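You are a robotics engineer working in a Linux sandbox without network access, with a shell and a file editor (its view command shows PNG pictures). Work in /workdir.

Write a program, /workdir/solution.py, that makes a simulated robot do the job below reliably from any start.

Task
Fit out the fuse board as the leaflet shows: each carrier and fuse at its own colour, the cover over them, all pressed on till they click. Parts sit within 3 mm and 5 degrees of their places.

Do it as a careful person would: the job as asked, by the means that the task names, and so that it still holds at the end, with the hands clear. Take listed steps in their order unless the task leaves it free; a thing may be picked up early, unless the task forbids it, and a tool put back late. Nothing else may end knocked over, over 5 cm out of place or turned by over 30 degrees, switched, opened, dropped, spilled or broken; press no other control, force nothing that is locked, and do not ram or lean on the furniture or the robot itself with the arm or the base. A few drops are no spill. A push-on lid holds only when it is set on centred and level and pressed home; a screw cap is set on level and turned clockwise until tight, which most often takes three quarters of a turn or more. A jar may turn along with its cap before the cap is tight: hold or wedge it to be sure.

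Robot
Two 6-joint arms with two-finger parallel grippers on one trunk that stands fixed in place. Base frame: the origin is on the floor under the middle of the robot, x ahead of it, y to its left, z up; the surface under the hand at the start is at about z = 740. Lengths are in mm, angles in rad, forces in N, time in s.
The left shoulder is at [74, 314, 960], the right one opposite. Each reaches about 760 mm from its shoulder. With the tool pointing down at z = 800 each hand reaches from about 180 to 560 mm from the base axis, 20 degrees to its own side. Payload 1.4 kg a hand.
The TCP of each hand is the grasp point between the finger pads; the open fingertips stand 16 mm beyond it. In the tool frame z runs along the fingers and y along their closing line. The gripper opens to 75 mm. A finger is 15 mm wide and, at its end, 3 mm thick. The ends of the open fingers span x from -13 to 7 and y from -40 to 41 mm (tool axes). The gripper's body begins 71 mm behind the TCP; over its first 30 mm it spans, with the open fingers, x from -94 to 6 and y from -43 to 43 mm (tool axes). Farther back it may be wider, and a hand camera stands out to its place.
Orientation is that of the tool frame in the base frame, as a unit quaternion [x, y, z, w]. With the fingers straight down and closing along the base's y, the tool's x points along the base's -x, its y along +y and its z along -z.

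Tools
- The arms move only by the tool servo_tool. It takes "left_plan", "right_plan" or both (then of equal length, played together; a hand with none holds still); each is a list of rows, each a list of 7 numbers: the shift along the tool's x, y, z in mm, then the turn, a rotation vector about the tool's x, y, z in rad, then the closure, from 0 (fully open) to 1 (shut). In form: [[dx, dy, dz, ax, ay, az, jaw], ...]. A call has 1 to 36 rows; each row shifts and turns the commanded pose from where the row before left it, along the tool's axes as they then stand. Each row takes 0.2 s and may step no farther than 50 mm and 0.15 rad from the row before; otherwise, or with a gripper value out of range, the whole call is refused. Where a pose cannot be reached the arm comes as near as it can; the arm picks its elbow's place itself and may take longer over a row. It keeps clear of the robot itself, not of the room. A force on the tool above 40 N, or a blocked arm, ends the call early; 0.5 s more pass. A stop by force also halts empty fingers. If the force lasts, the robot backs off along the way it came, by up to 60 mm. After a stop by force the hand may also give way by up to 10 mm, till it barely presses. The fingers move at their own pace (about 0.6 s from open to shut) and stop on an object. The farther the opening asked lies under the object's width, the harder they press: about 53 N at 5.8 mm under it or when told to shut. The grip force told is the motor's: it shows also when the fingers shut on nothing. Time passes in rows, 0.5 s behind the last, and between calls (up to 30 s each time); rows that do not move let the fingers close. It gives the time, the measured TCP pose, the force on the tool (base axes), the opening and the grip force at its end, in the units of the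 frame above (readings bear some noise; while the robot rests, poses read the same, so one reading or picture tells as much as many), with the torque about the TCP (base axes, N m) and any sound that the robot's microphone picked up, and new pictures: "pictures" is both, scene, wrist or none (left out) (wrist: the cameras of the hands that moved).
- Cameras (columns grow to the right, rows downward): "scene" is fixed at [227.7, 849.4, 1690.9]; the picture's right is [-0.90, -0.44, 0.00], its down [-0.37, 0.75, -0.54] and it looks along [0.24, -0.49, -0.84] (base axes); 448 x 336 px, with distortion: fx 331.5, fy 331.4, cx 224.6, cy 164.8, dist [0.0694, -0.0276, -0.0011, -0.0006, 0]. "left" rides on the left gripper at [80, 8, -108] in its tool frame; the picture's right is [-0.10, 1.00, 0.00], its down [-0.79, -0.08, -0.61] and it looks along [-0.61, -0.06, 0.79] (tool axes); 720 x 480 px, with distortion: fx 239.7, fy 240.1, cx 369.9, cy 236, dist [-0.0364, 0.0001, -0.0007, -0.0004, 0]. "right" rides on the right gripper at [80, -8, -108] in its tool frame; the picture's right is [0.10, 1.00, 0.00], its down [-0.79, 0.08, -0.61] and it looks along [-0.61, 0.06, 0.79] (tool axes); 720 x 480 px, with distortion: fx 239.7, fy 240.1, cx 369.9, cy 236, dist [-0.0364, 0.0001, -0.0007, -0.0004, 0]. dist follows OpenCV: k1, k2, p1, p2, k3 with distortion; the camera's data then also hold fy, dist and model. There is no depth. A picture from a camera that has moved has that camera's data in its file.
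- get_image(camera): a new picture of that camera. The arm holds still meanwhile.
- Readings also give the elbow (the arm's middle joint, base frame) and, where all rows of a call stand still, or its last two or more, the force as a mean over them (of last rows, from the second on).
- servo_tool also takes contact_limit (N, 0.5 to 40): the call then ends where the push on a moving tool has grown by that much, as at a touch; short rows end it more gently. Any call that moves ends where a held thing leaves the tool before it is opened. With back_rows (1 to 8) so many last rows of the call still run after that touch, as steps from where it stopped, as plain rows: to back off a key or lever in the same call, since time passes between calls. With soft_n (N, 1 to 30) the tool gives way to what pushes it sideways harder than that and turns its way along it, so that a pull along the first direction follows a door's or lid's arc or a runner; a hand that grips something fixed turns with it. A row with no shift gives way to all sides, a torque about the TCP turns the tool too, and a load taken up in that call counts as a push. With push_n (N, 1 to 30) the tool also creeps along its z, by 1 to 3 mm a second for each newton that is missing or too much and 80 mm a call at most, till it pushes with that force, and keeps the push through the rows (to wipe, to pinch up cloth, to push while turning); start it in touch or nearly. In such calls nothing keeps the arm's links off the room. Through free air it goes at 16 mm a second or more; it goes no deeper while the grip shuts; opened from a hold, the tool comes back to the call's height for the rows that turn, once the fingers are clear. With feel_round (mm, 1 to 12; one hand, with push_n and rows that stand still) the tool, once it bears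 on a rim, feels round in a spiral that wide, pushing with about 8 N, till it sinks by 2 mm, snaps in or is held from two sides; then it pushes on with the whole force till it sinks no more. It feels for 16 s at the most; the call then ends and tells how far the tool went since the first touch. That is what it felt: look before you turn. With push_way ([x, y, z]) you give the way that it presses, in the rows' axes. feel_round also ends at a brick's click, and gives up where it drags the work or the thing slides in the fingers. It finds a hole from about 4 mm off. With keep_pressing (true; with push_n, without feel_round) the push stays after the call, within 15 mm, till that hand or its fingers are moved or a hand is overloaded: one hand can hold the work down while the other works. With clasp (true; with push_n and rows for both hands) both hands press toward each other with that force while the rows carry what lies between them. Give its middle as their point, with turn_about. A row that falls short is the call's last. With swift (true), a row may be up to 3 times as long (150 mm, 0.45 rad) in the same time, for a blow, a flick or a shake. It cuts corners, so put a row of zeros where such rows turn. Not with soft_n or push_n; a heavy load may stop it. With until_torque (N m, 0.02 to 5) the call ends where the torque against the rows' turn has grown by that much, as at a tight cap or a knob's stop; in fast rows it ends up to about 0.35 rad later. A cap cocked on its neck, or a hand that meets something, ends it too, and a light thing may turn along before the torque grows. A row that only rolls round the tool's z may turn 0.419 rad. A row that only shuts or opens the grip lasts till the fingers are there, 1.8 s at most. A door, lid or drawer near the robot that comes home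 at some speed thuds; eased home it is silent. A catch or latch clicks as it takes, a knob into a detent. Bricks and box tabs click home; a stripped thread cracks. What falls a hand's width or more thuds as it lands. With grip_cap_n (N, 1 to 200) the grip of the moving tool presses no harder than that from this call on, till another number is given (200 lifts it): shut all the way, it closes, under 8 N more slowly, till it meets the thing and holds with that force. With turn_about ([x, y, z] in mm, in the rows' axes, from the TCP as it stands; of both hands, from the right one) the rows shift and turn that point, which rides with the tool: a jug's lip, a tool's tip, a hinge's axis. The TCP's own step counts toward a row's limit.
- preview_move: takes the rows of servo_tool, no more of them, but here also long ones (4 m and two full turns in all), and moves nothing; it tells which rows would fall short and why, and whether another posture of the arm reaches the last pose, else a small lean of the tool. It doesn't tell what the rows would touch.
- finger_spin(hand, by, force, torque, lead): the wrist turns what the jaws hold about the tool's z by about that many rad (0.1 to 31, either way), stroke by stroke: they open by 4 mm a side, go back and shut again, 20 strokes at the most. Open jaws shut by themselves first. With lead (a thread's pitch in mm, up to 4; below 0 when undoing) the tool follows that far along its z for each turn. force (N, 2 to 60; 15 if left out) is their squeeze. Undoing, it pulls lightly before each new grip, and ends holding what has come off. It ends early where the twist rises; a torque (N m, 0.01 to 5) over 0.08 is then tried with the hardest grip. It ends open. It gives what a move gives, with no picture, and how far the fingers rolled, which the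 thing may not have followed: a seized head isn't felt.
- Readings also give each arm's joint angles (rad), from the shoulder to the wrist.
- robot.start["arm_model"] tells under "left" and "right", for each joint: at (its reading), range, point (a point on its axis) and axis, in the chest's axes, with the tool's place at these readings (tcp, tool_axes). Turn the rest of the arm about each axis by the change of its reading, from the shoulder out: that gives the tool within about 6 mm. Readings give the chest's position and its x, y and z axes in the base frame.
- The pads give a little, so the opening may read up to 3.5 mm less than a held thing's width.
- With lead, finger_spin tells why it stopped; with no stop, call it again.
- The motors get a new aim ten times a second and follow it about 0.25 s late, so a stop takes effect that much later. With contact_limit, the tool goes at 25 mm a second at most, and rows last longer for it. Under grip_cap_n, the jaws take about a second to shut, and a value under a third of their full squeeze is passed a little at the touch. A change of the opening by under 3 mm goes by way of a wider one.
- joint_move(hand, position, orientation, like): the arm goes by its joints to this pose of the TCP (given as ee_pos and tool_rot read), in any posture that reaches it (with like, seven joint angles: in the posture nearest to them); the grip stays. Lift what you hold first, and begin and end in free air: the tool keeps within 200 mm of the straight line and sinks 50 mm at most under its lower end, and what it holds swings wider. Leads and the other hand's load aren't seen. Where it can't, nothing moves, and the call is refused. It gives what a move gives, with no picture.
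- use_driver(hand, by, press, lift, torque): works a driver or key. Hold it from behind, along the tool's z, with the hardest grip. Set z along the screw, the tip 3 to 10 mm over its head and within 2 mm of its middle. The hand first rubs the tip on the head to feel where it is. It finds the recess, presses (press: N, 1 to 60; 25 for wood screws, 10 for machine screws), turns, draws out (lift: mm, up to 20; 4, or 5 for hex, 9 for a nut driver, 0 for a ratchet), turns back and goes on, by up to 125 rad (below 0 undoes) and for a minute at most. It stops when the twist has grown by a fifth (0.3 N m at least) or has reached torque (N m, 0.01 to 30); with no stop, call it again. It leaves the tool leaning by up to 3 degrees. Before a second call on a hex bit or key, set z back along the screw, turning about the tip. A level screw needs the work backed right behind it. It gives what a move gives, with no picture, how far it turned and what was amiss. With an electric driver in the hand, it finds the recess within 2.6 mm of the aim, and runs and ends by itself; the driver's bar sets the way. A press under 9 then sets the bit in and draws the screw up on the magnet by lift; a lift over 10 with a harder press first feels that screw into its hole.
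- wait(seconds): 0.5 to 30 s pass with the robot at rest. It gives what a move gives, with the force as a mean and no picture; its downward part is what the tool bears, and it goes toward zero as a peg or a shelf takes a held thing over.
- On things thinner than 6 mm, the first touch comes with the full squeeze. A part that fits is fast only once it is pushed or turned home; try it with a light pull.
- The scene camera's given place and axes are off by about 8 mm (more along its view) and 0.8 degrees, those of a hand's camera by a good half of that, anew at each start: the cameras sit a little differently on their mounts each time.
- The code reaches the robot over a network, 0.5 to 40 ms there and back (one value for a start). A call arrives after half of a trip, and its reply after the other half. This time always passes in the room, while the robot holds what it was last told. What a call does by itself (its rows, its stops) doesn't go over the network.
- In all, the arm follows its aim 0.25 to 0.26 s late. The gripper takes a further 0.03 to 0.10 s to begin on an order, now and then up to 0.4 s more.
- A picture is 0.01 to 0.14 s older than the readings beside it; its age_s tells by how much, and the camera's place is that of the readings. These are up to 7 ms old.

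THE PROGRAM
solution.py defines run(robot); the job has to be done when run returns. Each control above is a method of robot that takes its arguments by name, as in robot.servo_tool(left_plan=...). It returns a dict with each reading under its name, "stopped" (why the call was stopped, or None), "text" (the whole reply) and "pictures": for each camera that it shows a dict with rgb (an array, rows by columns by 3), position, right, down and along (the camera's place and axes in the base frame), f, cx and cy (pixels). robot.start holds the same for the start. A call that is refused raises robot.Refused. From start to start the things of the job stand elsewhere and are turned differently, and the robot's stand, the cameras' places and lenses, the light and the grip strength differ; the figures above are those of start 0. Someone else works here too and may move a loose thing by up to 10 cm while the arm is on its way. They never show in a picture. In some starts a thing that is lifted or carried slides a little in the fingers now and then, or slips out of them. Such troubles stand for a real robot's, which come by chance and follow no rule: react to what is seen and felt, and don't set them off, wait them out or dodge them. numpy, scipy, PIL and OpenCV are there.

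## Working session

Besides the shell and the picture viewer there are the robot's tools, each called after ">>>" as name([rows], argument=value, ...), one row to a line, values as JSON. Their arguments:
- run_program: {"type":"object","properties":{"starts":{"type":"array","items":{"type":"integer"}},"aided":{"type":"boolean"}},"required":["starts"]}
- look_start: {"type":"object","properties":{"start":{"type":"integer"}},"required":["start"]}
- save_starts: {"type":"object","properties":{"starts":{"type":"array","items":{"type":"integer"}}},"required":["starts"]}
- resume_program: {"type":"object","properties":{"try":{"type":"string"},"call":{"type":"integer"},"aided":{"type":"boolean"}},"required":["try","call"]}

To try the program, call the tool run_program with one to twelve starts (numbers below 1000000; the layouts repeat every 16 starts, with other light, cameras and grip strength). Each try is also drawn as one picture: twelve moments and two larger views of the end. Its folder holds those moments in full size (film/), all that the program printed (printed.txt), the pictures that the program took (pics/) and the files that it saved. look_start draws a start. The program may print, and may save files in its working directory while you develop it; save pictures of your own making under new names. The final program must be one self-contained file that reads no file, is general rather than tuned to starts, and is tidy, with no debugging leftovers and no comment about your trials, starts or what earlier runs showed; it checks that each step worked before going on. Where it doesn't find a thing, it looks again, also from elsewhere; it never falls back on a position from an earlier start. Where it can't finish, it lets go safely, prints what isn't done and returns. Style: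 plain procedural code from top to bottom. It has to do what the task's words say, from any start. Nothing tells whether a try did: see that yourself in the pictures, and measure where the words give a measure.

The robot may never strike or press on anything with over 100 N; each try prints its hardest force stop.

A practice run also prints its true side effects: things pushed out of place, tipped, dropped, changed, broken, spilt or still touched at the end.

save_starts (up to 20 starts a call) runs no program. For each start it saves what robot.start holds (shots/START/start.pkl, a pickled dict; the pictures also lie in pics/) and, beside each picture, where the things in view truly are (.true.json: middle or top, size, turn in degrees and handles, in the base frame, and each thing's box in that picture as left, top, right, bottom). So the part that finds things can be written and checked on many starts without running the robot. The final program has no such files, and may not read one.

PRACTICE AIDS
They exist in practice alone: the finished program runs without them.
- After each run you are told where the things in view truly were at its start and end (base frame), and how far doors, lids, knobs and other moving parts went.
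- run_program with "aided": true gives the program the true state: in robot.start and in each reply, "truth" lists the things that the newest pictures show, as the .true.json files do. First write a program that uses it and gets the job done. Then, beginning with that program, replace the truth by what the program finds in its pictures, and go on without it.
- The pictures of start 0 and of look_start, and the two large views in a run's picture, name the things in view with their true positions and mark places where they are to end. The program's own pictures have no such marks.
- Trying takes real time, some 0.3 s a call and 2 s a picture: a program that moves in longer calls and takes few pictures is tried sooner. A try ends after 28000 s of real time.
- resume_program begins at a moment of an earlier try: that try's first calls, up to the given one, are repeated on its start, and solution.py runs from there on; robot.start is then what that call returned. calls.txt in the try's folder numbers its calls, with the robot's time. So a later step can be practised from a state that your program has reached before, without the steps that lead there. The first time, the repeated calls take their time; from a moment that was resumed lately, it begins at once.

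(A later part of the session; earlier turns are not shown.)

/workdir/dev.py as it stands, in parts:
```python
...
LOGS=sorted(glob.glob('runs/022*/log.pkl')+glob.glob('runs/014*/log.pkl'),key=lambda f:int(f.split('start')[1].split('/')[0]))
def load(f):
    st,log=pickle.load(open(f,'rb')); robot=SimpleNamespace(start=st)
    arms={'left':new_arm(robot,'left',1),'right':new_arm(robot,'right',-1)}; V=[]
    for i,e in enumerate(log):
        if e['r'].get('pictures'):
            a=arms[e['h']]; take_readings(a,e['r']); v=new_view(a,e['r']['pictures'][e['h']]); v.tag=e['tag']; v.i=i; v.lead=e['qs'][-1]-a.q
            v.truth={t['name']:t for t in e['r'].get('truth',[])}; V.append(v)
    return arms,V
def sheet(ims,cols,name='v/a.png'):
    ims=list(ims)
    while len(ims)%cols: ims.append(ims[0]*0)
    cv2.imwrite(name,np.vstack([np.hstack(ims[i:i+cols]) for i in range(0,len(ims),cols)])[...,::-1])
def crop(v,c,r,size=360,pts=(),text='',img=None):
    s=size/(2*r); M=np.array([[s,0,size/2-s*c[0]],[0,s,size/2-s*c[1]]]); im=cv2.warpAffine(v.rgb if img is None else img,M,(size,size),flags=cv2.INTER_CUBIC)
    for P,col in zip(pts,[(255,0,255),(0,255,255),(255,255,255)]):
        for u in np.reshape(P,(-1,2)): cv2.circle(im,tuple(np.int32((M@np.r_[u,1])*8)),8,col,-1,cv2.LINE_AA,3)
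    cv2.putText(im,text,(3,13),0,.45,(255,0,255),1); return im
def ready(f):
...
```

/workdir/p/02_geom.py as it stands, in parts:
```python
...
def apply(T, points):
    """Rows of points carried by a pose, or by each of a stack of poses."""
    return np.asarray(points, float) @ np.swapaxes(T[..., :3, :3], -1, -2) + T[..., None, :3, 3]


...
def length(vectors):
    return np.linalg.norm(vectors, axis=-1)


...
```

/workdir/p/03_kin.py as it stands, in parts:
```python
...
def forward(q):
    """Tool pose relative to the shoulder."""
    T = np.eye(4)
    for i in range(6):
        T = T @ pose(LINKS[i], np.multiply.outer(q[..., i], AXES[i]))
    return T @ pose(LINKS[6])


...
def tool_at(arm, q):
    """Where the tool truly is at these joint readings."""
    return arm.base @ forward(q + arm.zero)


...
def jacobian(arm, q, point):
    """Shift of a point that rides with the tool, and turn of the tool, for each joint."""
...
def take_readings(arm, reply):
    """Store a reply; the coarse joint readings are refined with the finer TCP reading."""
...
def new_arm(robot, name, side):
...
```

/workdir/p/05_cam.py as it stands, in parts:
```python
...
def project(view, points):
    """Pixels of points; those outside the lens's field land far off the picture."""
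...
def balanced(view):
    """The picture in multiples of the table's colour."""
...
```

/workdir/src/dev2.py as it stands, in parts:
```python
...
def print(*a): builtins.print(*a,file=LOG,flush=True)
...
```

```bash
cd /workdir; cat $(ls -d runs/* | tail -1)/dev.txt | cut -c1-330
```

```text
over [538.35 695.36 132.57] lead [ -3.  16.  -8. -25.   2.   3.] F [-9.9, -7.4, -0.2]   ["left joints allow a turn about the tool's z of: [1.92, -2.094]"]
glide miss [ 1.29 -0.93  3.68] [ -1. -11.   9.  -5.   5.  -3.]
   miss [-0.5   1.65  4.21] [  1. -12.  11.  -6.  -6.   0.]
   miss [0.68 0.21 4.25] [  1. -12.  11.  -6.   3.   0.]
   miss [-0.15  0.62  4.  ] [  2. -12.  11.  -5.   3.   5.]
   miss [1.1  1.18 4.59] [  2. -12.  12. -11.   3.  -7.]
   miss [1.32 0.84 4.49] [  2. -12.  12. -11.   6.  -7.]
   miss [0.6  0.31 1.94] [ 2. -7. 10. -9.  6. -2.]
   miss [0.38 0.62 2.14] [ 2. -8. 10. -9.  6.  0.]
   miss [0.19 0.22 2.  ] [ 2. -8. 10. -7.  6. -5.]
glide miss [-1.12 -0.54 -6.28] [-1. 12. -1. -2. -4.  1.]
   miss [-0.72 -1.07 -6.63] [-1. 12. -1. -3. -3. -6.]
   miss [-0.12 -1.21 -6.4 ] [-3. 12. -1. -5. -4.  2.]
   miss [-0.65 -0.96 -4.82] [-3.  9. -0. -2. -8.  1.]
   miss [-0.57 -0.89 -4.72] [-4.  9. -1. -1. -8.  9.]
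   miss [-1.42  0.44 -4.63] [ -3.   9.  -1.  -2. -15.   4.]
   miss [-0.77 -0.31 -4.19] [ -3.   8.  -1.  -1. -11.  -2.]
   miss [-0.76  0.03 -3.54] [ -2.   7.  -0.  -2. -12.  -6.]
   miss [-0.02 -0.94 -3.43] [-3.  7. -1. -1. -8. -7.]
glide miss [1.47 0.12 2.93] [ -1.  -0. -10.   7.  -0.  -2.]
   miss [ 1.58 -0.06  3.43] [-3. -2. -9.  7. -5.  5.]
   miss [ 1.77 -0.23  3.2 ] [ -5.  -1. -10.   8. -11.   5.]
   miss [0.6  0.58 2.33] [ -6.  -0.  -8.   6. -19.   5.]
   miss [0.72 0.48 2.33] [ -5.   1. -10.   8. -18.  -0.]
   miss [-1.02 -0.44  1.5 ] [ -5.   0. -10.  16. -17.  -0.]
   miss [-1.02 -0.21  1.62] [ -4.   1. -11.  17. -18.  -4.]
   miss [-0.39 -0.65  1.75] [ -5.   1. -11.  16. -15.  -4.]
   miss [-0.41  0.05  1.9 ] [ -4.   0. -10.  13. -16.   2.]
glide miss [ 0.55 -0.4   1.46] [-1. -0. -5.  5. -1.  0.]
   miss [ 0.52 -0.36  0.92] [-2.  1. -7.  6. -5.  0.]
   miss [ 0.29 -0.01  0.91] [ -3.   1.  -7.   6. -10.   0.]
   miss [ 0.81 -0.55  0.91] [ -5.   2.  -7.   6. -10.   2.]
   miss [-0.77 -0.58  0.23] [ -5.   2.  -8.  12. -17.   0.]
   miss [-0.45  0.34  0.54] [ -4.   2.  -7.   7. -15.   0.]
   miss [-0.46  0.34  0.54] [ -4.   2.  -8.   8. -15.   0.]
   miss [-0.02 -0.43  0.85] [ -4.   1.  -8.   9. -10.   0.]
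   miss [-0.01 -0.54  0.96] [ -4.   0.  -5.   7. -10.   2.]
[[10.   40.48 14.   17.41 16.82 13.44]
 [10.   39.   14.   17.03  9.6  12.99]]
1 [522.41 675.14  23.14] lead [-0. 47.  4. 11.  1. -0.] F [-5.3, -3.4, 5.7]   ["left joints allow a turn about the tool's z of: [1.92, -2.094]"]
1 [522.61 674.93  23.14] lead [ 0. 48.  4. 11. -0.  0.] F [-3.0, -2.6, 5.4]   ["left joints allow a turn about the tool's z of: [1.92, -2.094]"]
1 [522.61 674.93  23.14] lead [ 0. 48.  4. 11. -0.  0.] F [-2.9, -2.7, 4.7]   ["left joints allow a turn about the tool's z of: [1.92, -2.094]"]
4 [522.24 674.33  22.28] lead [ 1. 69. 17. 42.  2. -0.] F [-6.5, -4.6, 8.3]   ["left joints allow a turn about the tool's z of: [1.92, -2.094]"]
8 [521.15 674.58  20.91] lead [-2. 98. 36. 85. -2.  1.] F [-5.9, -4.7, 12.2]   ["left joints allow a turn about the tool's z of: [1.92, -2.094]"]
12 [520.21 673.3   19.16] lead [  1. 127.  54. 124.   1.   0.] F [-6.8, -5.3, 16.0]   ["left joints allow a turn about the tool's z of: [1.92, -2.094]"]
16 [522.83 675.03  23.53] lead [0. 0. 0. 0. 0. 0.] F [-0.2, 0.2, 3.2] stopped in row 4 (left hand): the arm was blocked (hand on something outside); the commanded pose is now the measured one  ["left joints allow a turn about the tool's z of: [1.92, -2.094]", 'stopped in row 4 (left hand): the arm was blocked (hand on something 
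rel [522.73 675.05  23.03] lead [-1. 40.  1.  1. -2. -0.] F [-4.8, -2.3, 4.3]   ["left joints allow a turn about the tool's z of: [1.92, -2.094]"]
push_n [521.51 676.19  20.08] lead [ -3.  41. -14.  19.  -2.  -2.] F [-4.7, -3.6, 22.2]   ["left joints allow a turn about the tool's z of: [1.92, -2.094]"]
time_s: 69.4
left_ee_pos: [523.6, 664.3, 753.3]
left_tool_rot: [-0.272, 0.927, 0.095, 0.238]
left_wrist_force: [-4.7, -3.6, 22.2]
left_mean force: [-1.24, -1.45, 18.2]
left_wrist_torque: [-0.17, 0.14, -0.02]
left_finger_gap: 0.1
left_finger_force: 43.9
left_joint angles: [-0.658, 1.206, 0.0, 0.89, 0.527, 1.574, -0.089]
left_elbow: [272.6, 463.3, 1055.0]
right_ee_pos: [266.8, -66.2, 963.8]
right_tool_rot: [-0.006, 1.0, -0.003, 0.006]
right_wrist_force: [0.4, 0.1, 0.6]
right_mean force: [0.0, 0.14, -0.01]
right_wrist_torque: [0.0, 0.03, -0.01]
right_finger_gap: 75.1
right_finger_force: 0.1
right
up [537.8  684.12  61.83] lead [  -2.  -86. -133.  153.    0.   -3.] F [6.4, 5.1, -1.9]   ["left joints allow a turn about the tool's z of: [1.92, -2.094]"]
jm [537.3  684.54  61.42] lead [-1. -1.  1. -1. -2. -0.] F [0.6, 1.7, 0.0]   []
over [504.21 715.87 132.56] lead [  4. -15.   2.  11.   7. -12.] F [8.1, 8.6, -0.3]   ["left joints allow a turn about the tool's z of: [3.491, -0.524]"]
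glide miss [-1.59 -1.59 -5.08] [-0. 11. -6. 10. -0. -2.]
   miss [1.45 0.39 0.94] [-1.  2. -6.  1. -0. -2.]
   miss [ 1.56 -0.32  0.49] [-3.  2. -6.  2. -2. -1.]
   miss [ 1.24 -0.59  0.03] [-4.  2. -7.  5. -7. -1.]
   miss [ 0.12  0.28 -0.09] [ -4.   2.  -7.   5. -12.   8.]
   miss [-0.1   0.59  0.01] [ -3.   2.  -7.   5. -12.   8.]
   miss [-1.25 -1.37 -1.07] [ -3.   2.  -7.  15. -10.  -2.]
   miss [-0.51 -1.37 -0.28] [ -4.   1.  -5.  12. -10.  -1.]
   miss [1.8  1.76 0.67] [ -5.   2.  -7.  -3. -17.  -2.]
glide miss [ 2.07 -0.58  3.21] [-3. -5.  0. -2.  2.  1.]
   miss [0.13 2.06 1.52] [ -1.  -2.  -2.  -2. -11.   1.]
   miss [-0.32 -0.28  1.5 ] [-0. -3. -2.  6. -1.  2.]
   miss [-0.35  0.04  1.62] [ 0. -3. -2.  6. -1. -3.]
   miss [-0.46  0.14  1.72] [ 0. -3. -2.  6. -1. -3.]
   miss [-0.55  0.44  1.83] [ 1. -3. -2.  6.  1. -1.]
   miss [ 0.09 -0.13  2.04] [ 1. -3. -3.  5.  5. -2.]
   miss [-0.11 -0.14  1.93] [ 2. -2. -2.  5.  6.  1.]
   miss [-0.11 -0.03  2.04] [ 2. -3. -3.  5.  6.  1.]
glide miss [-0.52 -1.14 -3.16] [-1.  7. -3.  4.  1.  1.]
   miss [-0.74  0.46 -0.97] [ 0.  3. -3.  3. -3. -1.]
   miss [-0.42  0.2  -0.66] [ 2.  3. -3.  3.  4. -3.]
   miss [-0.22  0.18 -0.56] [ 2.  4. -4.  4.  6. -6.]
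glide miss [-0.5   0.24  1.06] [ 1.  1. -7.  9. -1.  4.]
   miss [ 0.08 -0.62  0.51] [-0.  2. -7. 10.  2.  1.]
   miss [ 0.04 -0.08  0.43] [-0.  2. -8.  9. -0. -6.]
[[10.   40.5  14.   18.7  14.57 13.62]
 [10.   39.52 14.   15.53 10.13 14.12]]
1 [485.19 692.98  22.76] lead [ 2. 47.  5.  8. -5.  4.] F [-5.4, -4.5, 5.2]   ["left joints allow a turn about the tool's z of: [3.491, -0.524]"]
1 [485.5  692.57  22.76] lead [ 1. 48.  4. 10. -5.  2.] F [-2.1, -1.8, 5.4]   ["left joints allow a turn about the tool's z of: [3.491, -0.524]"]
1 [485.7  692.66  22.48] lead [ 0. 47.  5. 11. -5.  2.] F [-2.1, -2.1, 5.1]   ["left joints allow a turn about the tool's z of: [3.491, -0.524]"]
4 [485.   692.69  21.74] lead [ -1.  69.  15.  41. -19.   7.] F [-2.0, -1.6, 8.7]   ["left joints allow a turn about the tool's z of: [3.491, -0.524]"]
8 [483.62 692.75  20.43] lead [ -1.  97.  33.  78. -36.  14.] F [-3.5, -4.6, 11.9]   ["left joints allow a turn about the tool's z of: [3.491, -0.524]"]
12 [482.89 690.88  18.54] lead [  1. 124.  51. 113. -57.  22.] F [-4.4, -3.4, 18.5]   ["left joints allow a turn about the tool's z of: [3.491, -0.524]"]
16 [482.33 690.43  17.17] lead [ -0. 149.  76. 146. -76.  28.] F [-5.2, -3.5, 21.4]   ["left joints allow a turn about the tool's z of: [3.491, -0.524]"]
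20 [485.11 692.84  22.15] lead [0. 0. 0. 0. 0. 0.] F [1.4, 2.0, 2.4] stopped in row 4 (left hand): the arm was blocked (hand on something outside); the commanded pose is now the measured one  ["left joints allow a turn about the tool's z of: [3.491, -0.524]", 'stopped in row 4 (left hand): the arm was blocked (hand on something 
rel [485.89 692.81  22.49] lead [ 0. 40.  2.  2. -3.  0.] F [-3.8, -3.6, 5.4]   ["left joints allow a turn about the tool's z of: [3.491, -0.524]"]
push_n [484.93 693.    19.51] lead [-13.  35. -10.  23. -47.   0.] F [-6.1, -4.2, 21.7]   ["left joints allow a turn about the tool's z of: [3.491, -0.524]"]
time_s: 131.6
left_ee_pos: [488.9, 673.6, 751.8]
left_tool_rot: [0.88, -0.443, 0.091, -0.146]
left_wrist_force: [-6.1, -4.2, 21.7]
left_mean force: [-5.39, -3.37, 18.32]
left_wrist_torque: [0.01, 0.29, 0.17]
left_finger_gap: 0.1
left_finger_force: 44.2
left_joint angles: [-0.819, 1.147, 0.0, 1.037, 0.625, 1.478, 1.405]
left_elbow: [237.8, 489.5, 1069.9]
right_ee_pos: [266.8, -66.3, 963.8]
right_tool_rot: [-0.006, 1.0, -0.003, 0.006]
right_wrist_force: [-0.1, -0.2, -0.7]
right_mean force: [-0.01, 0.04, -0.08]
right_wrist_torque: [0.04, 0.0, 0.01]
right_finger_gap: 75.1
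right_finger_force: 0.2
r
up [499.89 704.23  59.54] lead [  15.  -98. -106.  131.   41.   -7.] F [2.3, 3.0, -0.3]   ["left joints allow a turn about the tool's z of: [3.491, -0.524]"]
jm [499.47 704.56  59.32] lead [-1. -1.  0. -0. -2. -0.] F [-0.6, 0.5, 0.0]   []
over [438.6  681.69 121.5 ] lead [  3. -13. -11.  11.   5. -10.] F [-1.9, -2.6, -4.2]   ["left joints allow a turn about the tool's z of: [1.222, -0.175]"]
glide miss [-0.56 -2.66 -5.14] [-2. 13. -6.  8.  2. -3.]
   miss [0.33 0.77 2.15] [-1. -1. -7.  8. -3. -7.]
   miss [-1.77 -1.78 -5.97] [-1. 15. -7.  7. -3. -2.]
   miss [-0.38  0.67  1.18] [ 0.  0. -6.  8. -3. -2.]
   miss [ 0.19 -0.19  1.37] [-0. -0. -5.  7.  1.  2.]
   miss [ 0.07 -0.11  1.26] [ 0.  1. -6.  8.  2.  2.]
   miss [-0.03  0.22  1.48] [ 1. -0. -6.  7.  2.  0.]
   miss [-0.02 -0.21  1.35] [ 1.  0. -6.  8.  2.  5.]
   miss [-0.02  0.11  1.47] [ 1. -0. -6.  7.  2.  4.]
glide miss [-0.35  0.33  2.01] [ 1. -4.  0.  3.  0.  0.]
   miss [ 0.19 -0.08  1.81] [ 0. -4. -0.  2.  1.  0.]
   miss [-0.24  0.26  1.71] [ 0. -4. -0.  3. -2.  0.]
   miss [-0.02  0.15  1.72] [-0. -4. -0.  2. -2.  0.]
   miss [-0.33  0.26  1.7 ] [ 0. -4. -0.  3. -2.  3.]
   miss [-0.11  0.03  1.7 ] [ 0. -3. -0.  2. -0.  3.]
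   miss [-0.23  0.36  1.82] [ 0. -4. -0.  3. -2.  1.]
   miss [-0.    0.03  1.91] [ 1. -4. -0.  3.  1.  3.]
   miss [-0.12  0.24  1.92] [ 1. -4. -0.  3.  0.  1.]
glide miss [-0.24 -0.35 -2.3 ] [ 0.  3.  5. -7.  0.  1.]
   miss [ 0.49  0.16 -1.3 ] [-0.  1.  4. -8.  0.  3.]
   miss [ 0.38 -0.15 -1.44] [-1.  2.  3. -7.  0.  1.]
   miss [ 0.38 -0.15 -1.44] [-1.  2.  3. -7.  0.  1.]
   miss [ 0.27  0.07 -1.53] [-1.  2.  3. -7. -2.  1.]
   miss [ 0.48 -0.03 -1.43] [-1.  2.  3. -7. -2.  1.]
   miss [-0.46  0.53 -1.55] [-1.  1.  3. -6. -6.  3.]
   miss [ 0.08 -0.05 -1.46] [ 0.  2.  4. -6.  1.  3.]
   miss [-0.03  0.16 -1.45] [ 1.  2.  4. -6.  1.  1.]
glide miss [-0.92 -1.54 -3.08] [-0.  4.  4. -0.  2. -2.]
   miss [-0.88  0.27 -0.5 ] [ 2. -1.  5. -3.  1. -2.]
   miss [-0.56  0.12 -0.29] [ 3. -1.  5. -2.  6. -5.]
   miss [-0.55  0.12 -0.39] [ 3. -1.  4. -3.  6. -3.]
   miss [-0.35  0.2  -0.18] [ 4. -1.  4. -3.  9. -5.]
   miss [-0.03 -0.01  0.23] [ 3. -2.  4. -3.  9. -5.]
[[10.   39.   14.   18.75 15.48 15.35]
 [10.   38.36 14.   15.99 12.13 14.49]]
1 [417.33 657.89  16.98] lead [-1. 43.  4.  2. -4.  1.] F [-4.7, -5.3, 5.0]   ["left joints allow a turn about the tool's z of: [1.571, -0.175]"]
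1 [417.33 657.89  16.98] lead [ 0. 45.  3.  3. -4.  0.] F [-4.0, -4.1, 4.9]   ["left joints allow a turn about the tool's z of: [1.396, -0.175]"]
1 [417.33 657.99  16.99] lead [-0. 45.  3.  3. -4.  0.] F [-4.7, -4.3, 4.9]   ["left joints allow a turn about the tool's z of: [1.396, -0.175]"]
4 [416.74 657.9   16.55] lead [ -0.  64.  13.  12. -15.   1.] F [-1.2, 0.4, 7.9]   ["left joints allow a turn about the tool's z of: [1.571, -0.175]"]
8 [415.41 658.34  15.43] lead [ -2.  85.  31.  20. -33.   3.] F [-1.1, -1.6, 12.3]   ["left joints allow a turn about the tool's z of: [2.269, -0.175]"]
12 [414.3  657.97  14.46] lead [ -1. 109.  45.  28. -51.   4.] F [-2.9, -3.2, 15.5]   ["left joints allow a turn about the tool's z of: [3.84, -0.175]"]
16 [413.81 657.37  13.7 ] lead [  0. 133.  60.  36. -69.   4.] F [-2.5, -3.6, 20.9]   ["left joints allow a turn about the tool's z of: [3.84, -0.175]"]
20 [412.22 656.49  11.58] lead [ -0. 157.  69.  46. -84.   5.] F [-3.7, -3.4, 24.8]   ["left joints allow a turn about the tool's z of: [3.84, -0.175]"]
24 [410.65 654.     5.77] lead [   1.  171.   85.   49. -103.    6.] F [-2.3, -1.8, 27.2]   ["left joints allow a turn about the tool's z of: [3.84, -0.175]"]
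28 [415.69 658.64  15.93] lead [0. 0. 0. 0. 0. 0.] F [0.6, 1.1, 5.1] stopped in row 4 (left hand): the arm was blocked (hand on something outside); the commanded pose is now the measured one  ["left joints allow a turn about the tool's z of: [1.222, -0.175]", 'stopped in row 4 (left hand): the arm was blocked (hand on something 
rel [416.27 658.94  16.39] lead [-0. 40.  0.  2. -3.  0.] F [-3.0, -3.1, 7.4]   ["left joints allow a turn about the tool's z of: [1.222, -0.175]"]
push_n [416.27 658.8   14.07] lead [ -9.  35.  -5.  13. -30.  -7.] F [-4.2, -2.4, 21.8]   ["left joints allow a turn about the tool's z of: [3.84, -0.175]"]
time_s: 202.3
left_ee_pos: [420.5, 636.8, 753.5]
left_tool_rot: [0.962, -0.271, 0.009, 0.016]
left_wrist_force: [-4.2, -2.4, 21.8]
left_mean force: [-2.17, -0.98, 18.66]
left_wrist_torque: [0.05, 0.24, 0.07]
left_finger_gap: 0.1
left_finger_force: 44.3
left_joint angles: [-0.85, 1.084, 0.0, 1.094, 0.984, 1.539, 1.744]
left_elbow: [226.2, 491.2, 1085.3]
right_ee_pos: [266.7, -66.3, 963.8]
right_tool_rot: [-0.006, 1.0, -0.003, 0.006]
right_wrist_force: [0.4, 1.0, 0.1]
right_mean force: [-0.18, -0.2, 0.05]
right_wrist_torque: [-0.01, -0.02, -0.02]
right_finger_gap: 75.1
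right_finger_force: 0.1
ri
up [432.56 669.97  52.59] lead [  10.  -93. -108.  127.   25.    1.] F [4.8, 5.2, 0.2]   ["left joints allow a turn about the tool's z of: [3.84, -0.175]"]
jm [432.32 670.39  52.4 ] lead [-2. -1.  0.  1. -2.  0.] F [0.2, 1.5, 0.7]   []
```

```bash
cd /workdir; cat > t21.py <<'E'
from dev import *
for f in LOGS:
    if '014' in f: continue
    st,log=pickle.load(open(f,'rb')); robot=SimpleNamespace(start=st)
    arms={'left':new_arm(robot,'left',1),'right':new_arm(robot,'right',-1)}; D={'left':[],'right':[]}
    for e in log:
        a=arms[e['h']]; q0=a.q; take_readings(a,e['r']); D[e['h']].append(np.r_[e['qs'][-1]-q0,e['qs'][-1]-a.q,length(forward(a.q)[:2,3])])
    o=[]
    for h in D:
        d=np.array(D[h]); 
        o.append(' '.join('%3.0f/%3.0f'%(np.median(d[d[:,j]>.06,6+j])*1000,np.median(d[d[:,j]<-.06,6+j])*1000) for j in range(6)))
    print(f[9:16],o)
    if '8' in f[12:]: d=np.array(D['left']); print(np.c_[d[:,1]*1000,d[:,7]*1000,d[:,12]].round().T)
E
python t21.py 2>/dev/null
```

```text
start2/ ['  6/ -4  27/ -4  14/-21  16/-15 nan/nan  14/-14', '  5/ -5  23/ -3  18/-25  13/-14  12/nan  20/-18']
start4/ ['  6/ -8  15/ -5  15/-18  13/-14 nan/nan  14/-19', ' 13/ -2  18/ -0  14/-24  20/-18  18/nan  19/-15']
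start5/ [' -1/ -7  23/ -2  18/-18   9/-19 nan/nan  14/-19', '  4/ -6  24/ -3  18/-25  20/-14  12/nan  21/-17']
start6/ ['  4/ -7  17/ -3  11/-18  10/ -9 nan/nan  14/-16', '  7/ -9  22/  5  14/-31  15/ -5 nan/nan  19/-14']
start8/ ['  8/ -5  20/ -4  16/-17  15/-17 nan/nan  16/-10', '  6/-12  22/ -1  14/-25  17/-14  12/nan  16/-15']
[[ -466.     7.    10.     1.    -1.     4.     6.  1391.  -382.   -33.  -593.  -439.   779.   660. -1407.  1000.   131.   185.   364. -1604.]
 [    7.    10.     1.    -1.     4.     6.    -1.    29.   -33.   -30.   -20.    -5.     8.    29.    -1.    12.    20.    19.    27.    -2.]
 [  206.   207.   208.   209.   209.   208.   210.   421.   402.   394.   324.   221.   260.   429.   213.   324.   362.   401.   517.   210.]]
start9/ ['  1/ -6  25/ -1  16/-21  13/-15 nan/nan  14/-17', '  5/-11  19/  0  14/-27  15/-12 nan/nan  12/-19']
start10 ['  7/ -8  14/-18  17/-17  13/-15 nan/nan  16/ -7', '  7/ -7  29/ -2  16/  2  18/-26  17/-17  14/-17']
start11 ['  5/ -7  19/  0  13/-29  23/-18 nan/nan  16/-17', '  7/ -8  28/  7  13/-29  14/-13  10/nan  21/-13']
start12 ['  6/-11  17/ -1  15/-19  12/-13 nan/nan  12/-17', '  6/ -4  21/  5  12/-19  13/-15  16/nan   7/-16']
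start13 ['  1/ -4  19/ -3  18/ -8   9/-18 nan/nan  14/-20', ' 11/ -5  17/ -4  20/-18  13/-15  15/nan  19/-14']
start14 ['  9/ -7  15/ -5  20/-19   8/-16 nan/nan  12/-12', '  7/ -5  14/  2  13/-15  18/-15 nan/nan  17/-17']
start15 ['  7/ -7  20/ -6  15/-22  17/-15 nan/nan  13/-10', '  6/ -7  20/ -2  12/-19  16/-16  13/nan  11/-14']
```

```bash
cd /workdir; cat > t21.py <<'E'
from dev import *
import matplotlib
E
python t21.py 2>&1 | tail -1; cat > t21.py <<'E'
from dev import *
D=[]
for f in LOGS:
    if '014' in f: continue
    st,log=pickle.load(open(f,'rb')); robot=SimpleNamespace(start=st)
    arms={'left':new_arm(robot,'left',1),'right':new_arm(robot,'right',-1)}
    for e in log:
        a=arms[e['h']]; q0=a.q; take_readings(a,e['r']); J=jacobian(a,a.q,apply(tool_at(a,a.q),[(-44,0,-130)])[0])
        D.append(np.r_[e['qs'][-1]-q0,e['qs'][-1]-a.q,-J[2]])
D=np.array(D)
for j in (0,1,2,3,4,5):
    L=D[:,12+(j if j in(1,2,3) else 1)]; e=np.percentile(L,[0,30,50,65,80,92,100])
    print('j',j+1)
    for lo,hi in zip(e,e[1:]):
        o=[]
        for s in(1,-1):
            m=(L>=lo)&(L<=hi)&(s*D[:,j]>.06); o.append('%3d %5.1f sd %.1f'%(m.sum(),D[m,6+j].mean()*1000,D[m,6+j].std()*1000))
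        print('  lever %.0f-%.0f'%(lo,hi),o)
E
python t21.py 2>/dev/null
```

```text
ModuleNotFoundError: No module named 'matplotlib'
j 1
  lever 157-162 [' 53   7.3 sd 6.5', ' 51  -6.3 sd 6.5']
  lever 162-166 [' 28   8.2 sd 7.0', ' 51  -8.3 sd 6.7']
  lever 166-433 [' 23   4.2 sd 6.0', ' 39  -8.1 sd 3.0']
  lever 433-488 [' 29   2.3 sd 4.0', ' 31  -5.5 sd 3.2']
  lever 488-509 [' 22   4.4 sd 4.6', ' 23  -4.9 sd 3.4']
  lever 509-549 [' 15   5.4 sd 3.4', ' 13  -5.0 sd 3.2']
j 2
  lever 157-162 ['  0   nan sd nan', ' 47   2.4 sd 4.5']
  lever 162-166 ['  0   nan sd nan', ' 42  -1.3 sd 3.2']
  lever 166-433 [' 28  16.0 sd 6.3', ' 26 -20.7 sd 9.8']
  lever 433-488 [' 42  19.5 sd 9.3', '  9 -35.4 sd 5.4']
  lever 488-509 [' 32  23.9 sd 8.2', '  5 -37.7 sd 2.3']
  lever 509-549 [' 19  26.4 sd 12.9', '  2 -43.2 sd 0.6']
j 3
  lever 206-273 [' 25  13.5 sd 10.7', ' 88 -20.2 sd 15.0']
  lever 273-276 [' 24  15.4 sd 6.4', '  3 -23.1 sd 19.0']
  lever 276-278 [' 23  18.5 sd 6.8', '  0   nan sd nan']
  lever 278-279 [' 25  13.6 sd 4.9', '  1 -16.7 sd 0.0']
  lever 279-296 [' 16  16.7 sd 6.5', ' 26 -19.3 sd 11.9']
  lever 296-325 ['  9  11.5 sd 6.7', ' 18 -22.0 sd 21.4']
j 4
  lever -13-22 [' 40  12.2 sd 9.8', ' 45 -10.7 sd 8.4']
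  lever 22-56 [' 12  15.9 sd 6.4', ' 44 -15.8 sd 8.6']
  lever 56-57 ['  1 -14.4 sd 0.0', ' 12 -20.7 sd 5.6']
  lever 57-58 ['  2  36.2 sd 1.8', '  4 -15.1 sd 4.8']
  lever 58-60 [' 31  16.9 sd 12.9', '  0   nan sd nan']
  lever 60-73 [' 21  19.1 sd 10.7', '  7 -21.5 sd 11.2']
j 5
  lever 157-162 ['  0   nan sd nan', '  0   nan sd nan']
  lever 162-166 ['  0   nan sd nan', '  0   nan sd nan']
  lever 166-433 ['  0   nan sd nan', '  0   nan sd nan']
  lever 433-488 ['  0   nan sd nan', '  0   nan sd nan']
  lever 488-509 ['  3  15.1 sd 2.4', '  0   nan sd nan']
  lever 509-549 ['  6  13.0 sd 2.2', '  1 -17.3 sd 0.0']
j 6
  lever 157-162 [' 14  26.0 sd 11.2', ' 29 -23.5 sd 11.8']
  lever 162-166 [' 16  20.9 sd 12.3', ' 20 -20.0 sd 10.3']
  lever 166-433 [' 26  13.8 sd 4.5', ' 14 -12.6 sd 4.9']
  lever 433-488 [' 26  13.4 sd 3.4', '  9 -15.6 sd 2.1']
  lever 488-509 [' 16  14.5 sd 2.7', ' 13 -14.4 sd 2.0']
  lever 509-549 [' 11  14.6 sd 3.2', ' 11 -13.8 sd 2.7']
```

```bash
cd /workdir; cat > t22.py <<'E'
from dev import *
for f in LOGS[:8]:
    w,V=ready(f)
    for h in('left','right'):
        U=[v for v in V if v.arm.name==h]
        for v in U: balanced(v)
        t=np.array([v.table for v in U]); print(f[9:16],h,t[:,1].astype(int),(t/t[:,1:2]).mean(0),(t/t[:,1:2]).std(0))
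E
python t22.py; cat > t23.py <<'E'
from dev import *
ims=[]
for f in LOGS:
    w,V=ready(f)
    for v in V:
        if 'carrier' in v.tag and v.tag in v.true:
            p=v.true[v.tag][:3,3]; ims.append(crop(v,project(v,p),240*55/length(p-v.camera[:3,3]),200,text=f[14:16]+' %d'%v.truth[v.tag]['tilt']))
sheet(ims,9)
E
python t23.py
```

```text
start1/ left [147 143 148 153 146 155 151 147 150 127 149 137 159 143 156] [1.1 1.  0.8] [0.01 0.   0.01]
start1/ right [151 153 157 149 132 146 154 124 128 130 136] [1.1 1.  0.8] [0.01 0.   0.02]
start2/ left [198 205 212 199 196 173 206 199 198 190 194 206 197 195 209] [1.09 1.   0.84] [0.01 0.   0.01]
start2/ right [185 195 186 175 195 184 164 189 155 163 170] [1.09 1.   0.84] [0.01 0.   0.01]
start3/ left [204 169 169 162 166 156 176 181 173 163 165 178 189 176 175] [1.04 1.   0.83] [0.01 0.   0.01]
start3/ right [159 172 169 176 160 186 171 161 176 155 184] [1.1 1.  0.8] [0.01 0.   0.02]
start4/ left [197 173 176 176 176 183 183 177 187 169 191 166 181 179 183] [1.  1.  0.9] [0.01 0.   0.01]
start4/ right [187 209 199 184 197 205 190 194 180 192 195] [1.06 1.   0.87] [0.   0.   0.02]
start5/ left [184 178 176 178 173 181 161 169 176 162 173 159 156 171 169] [1.08 1.   0.86] [0.01 0.   0.01]
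start5/ right [169 179 150 150 160 172 175 156 162 153 153] [1.07 1.   0.85] [0.01 0.   0.01]
start6/ left [149 147 160 157 141 149 152 134 150 128 147 155 152 155 143] [1.07 1.   0.83] [0.01 0.   0.01]
start6/ right [144 173 146 162 152 166 138 168 133 125 142] [1.07 1.   0.84] [0.01 0.   0.02]
start8/ left [184 160 159 164 160 174 150 176 167 145 159 148 173 169 148] [1.06 1.   0.84] [0.   0.   0.01]
start8/ right [146 151 159 153 149 157 148 142 134 136 165] [1.08 1.   0.84] [0.01 0.   0.02]
start9/ left [206 183 183 185 188 183 168 193 185 163 188 200 168 183 195] [1.07 1.   0.8 ] [0.01 0.   0.02]
start9/ right [174 183 170 194 193 183 189 158 155 147 189] [1.1  1.   0.79] [0.02 0.   0.03]
```

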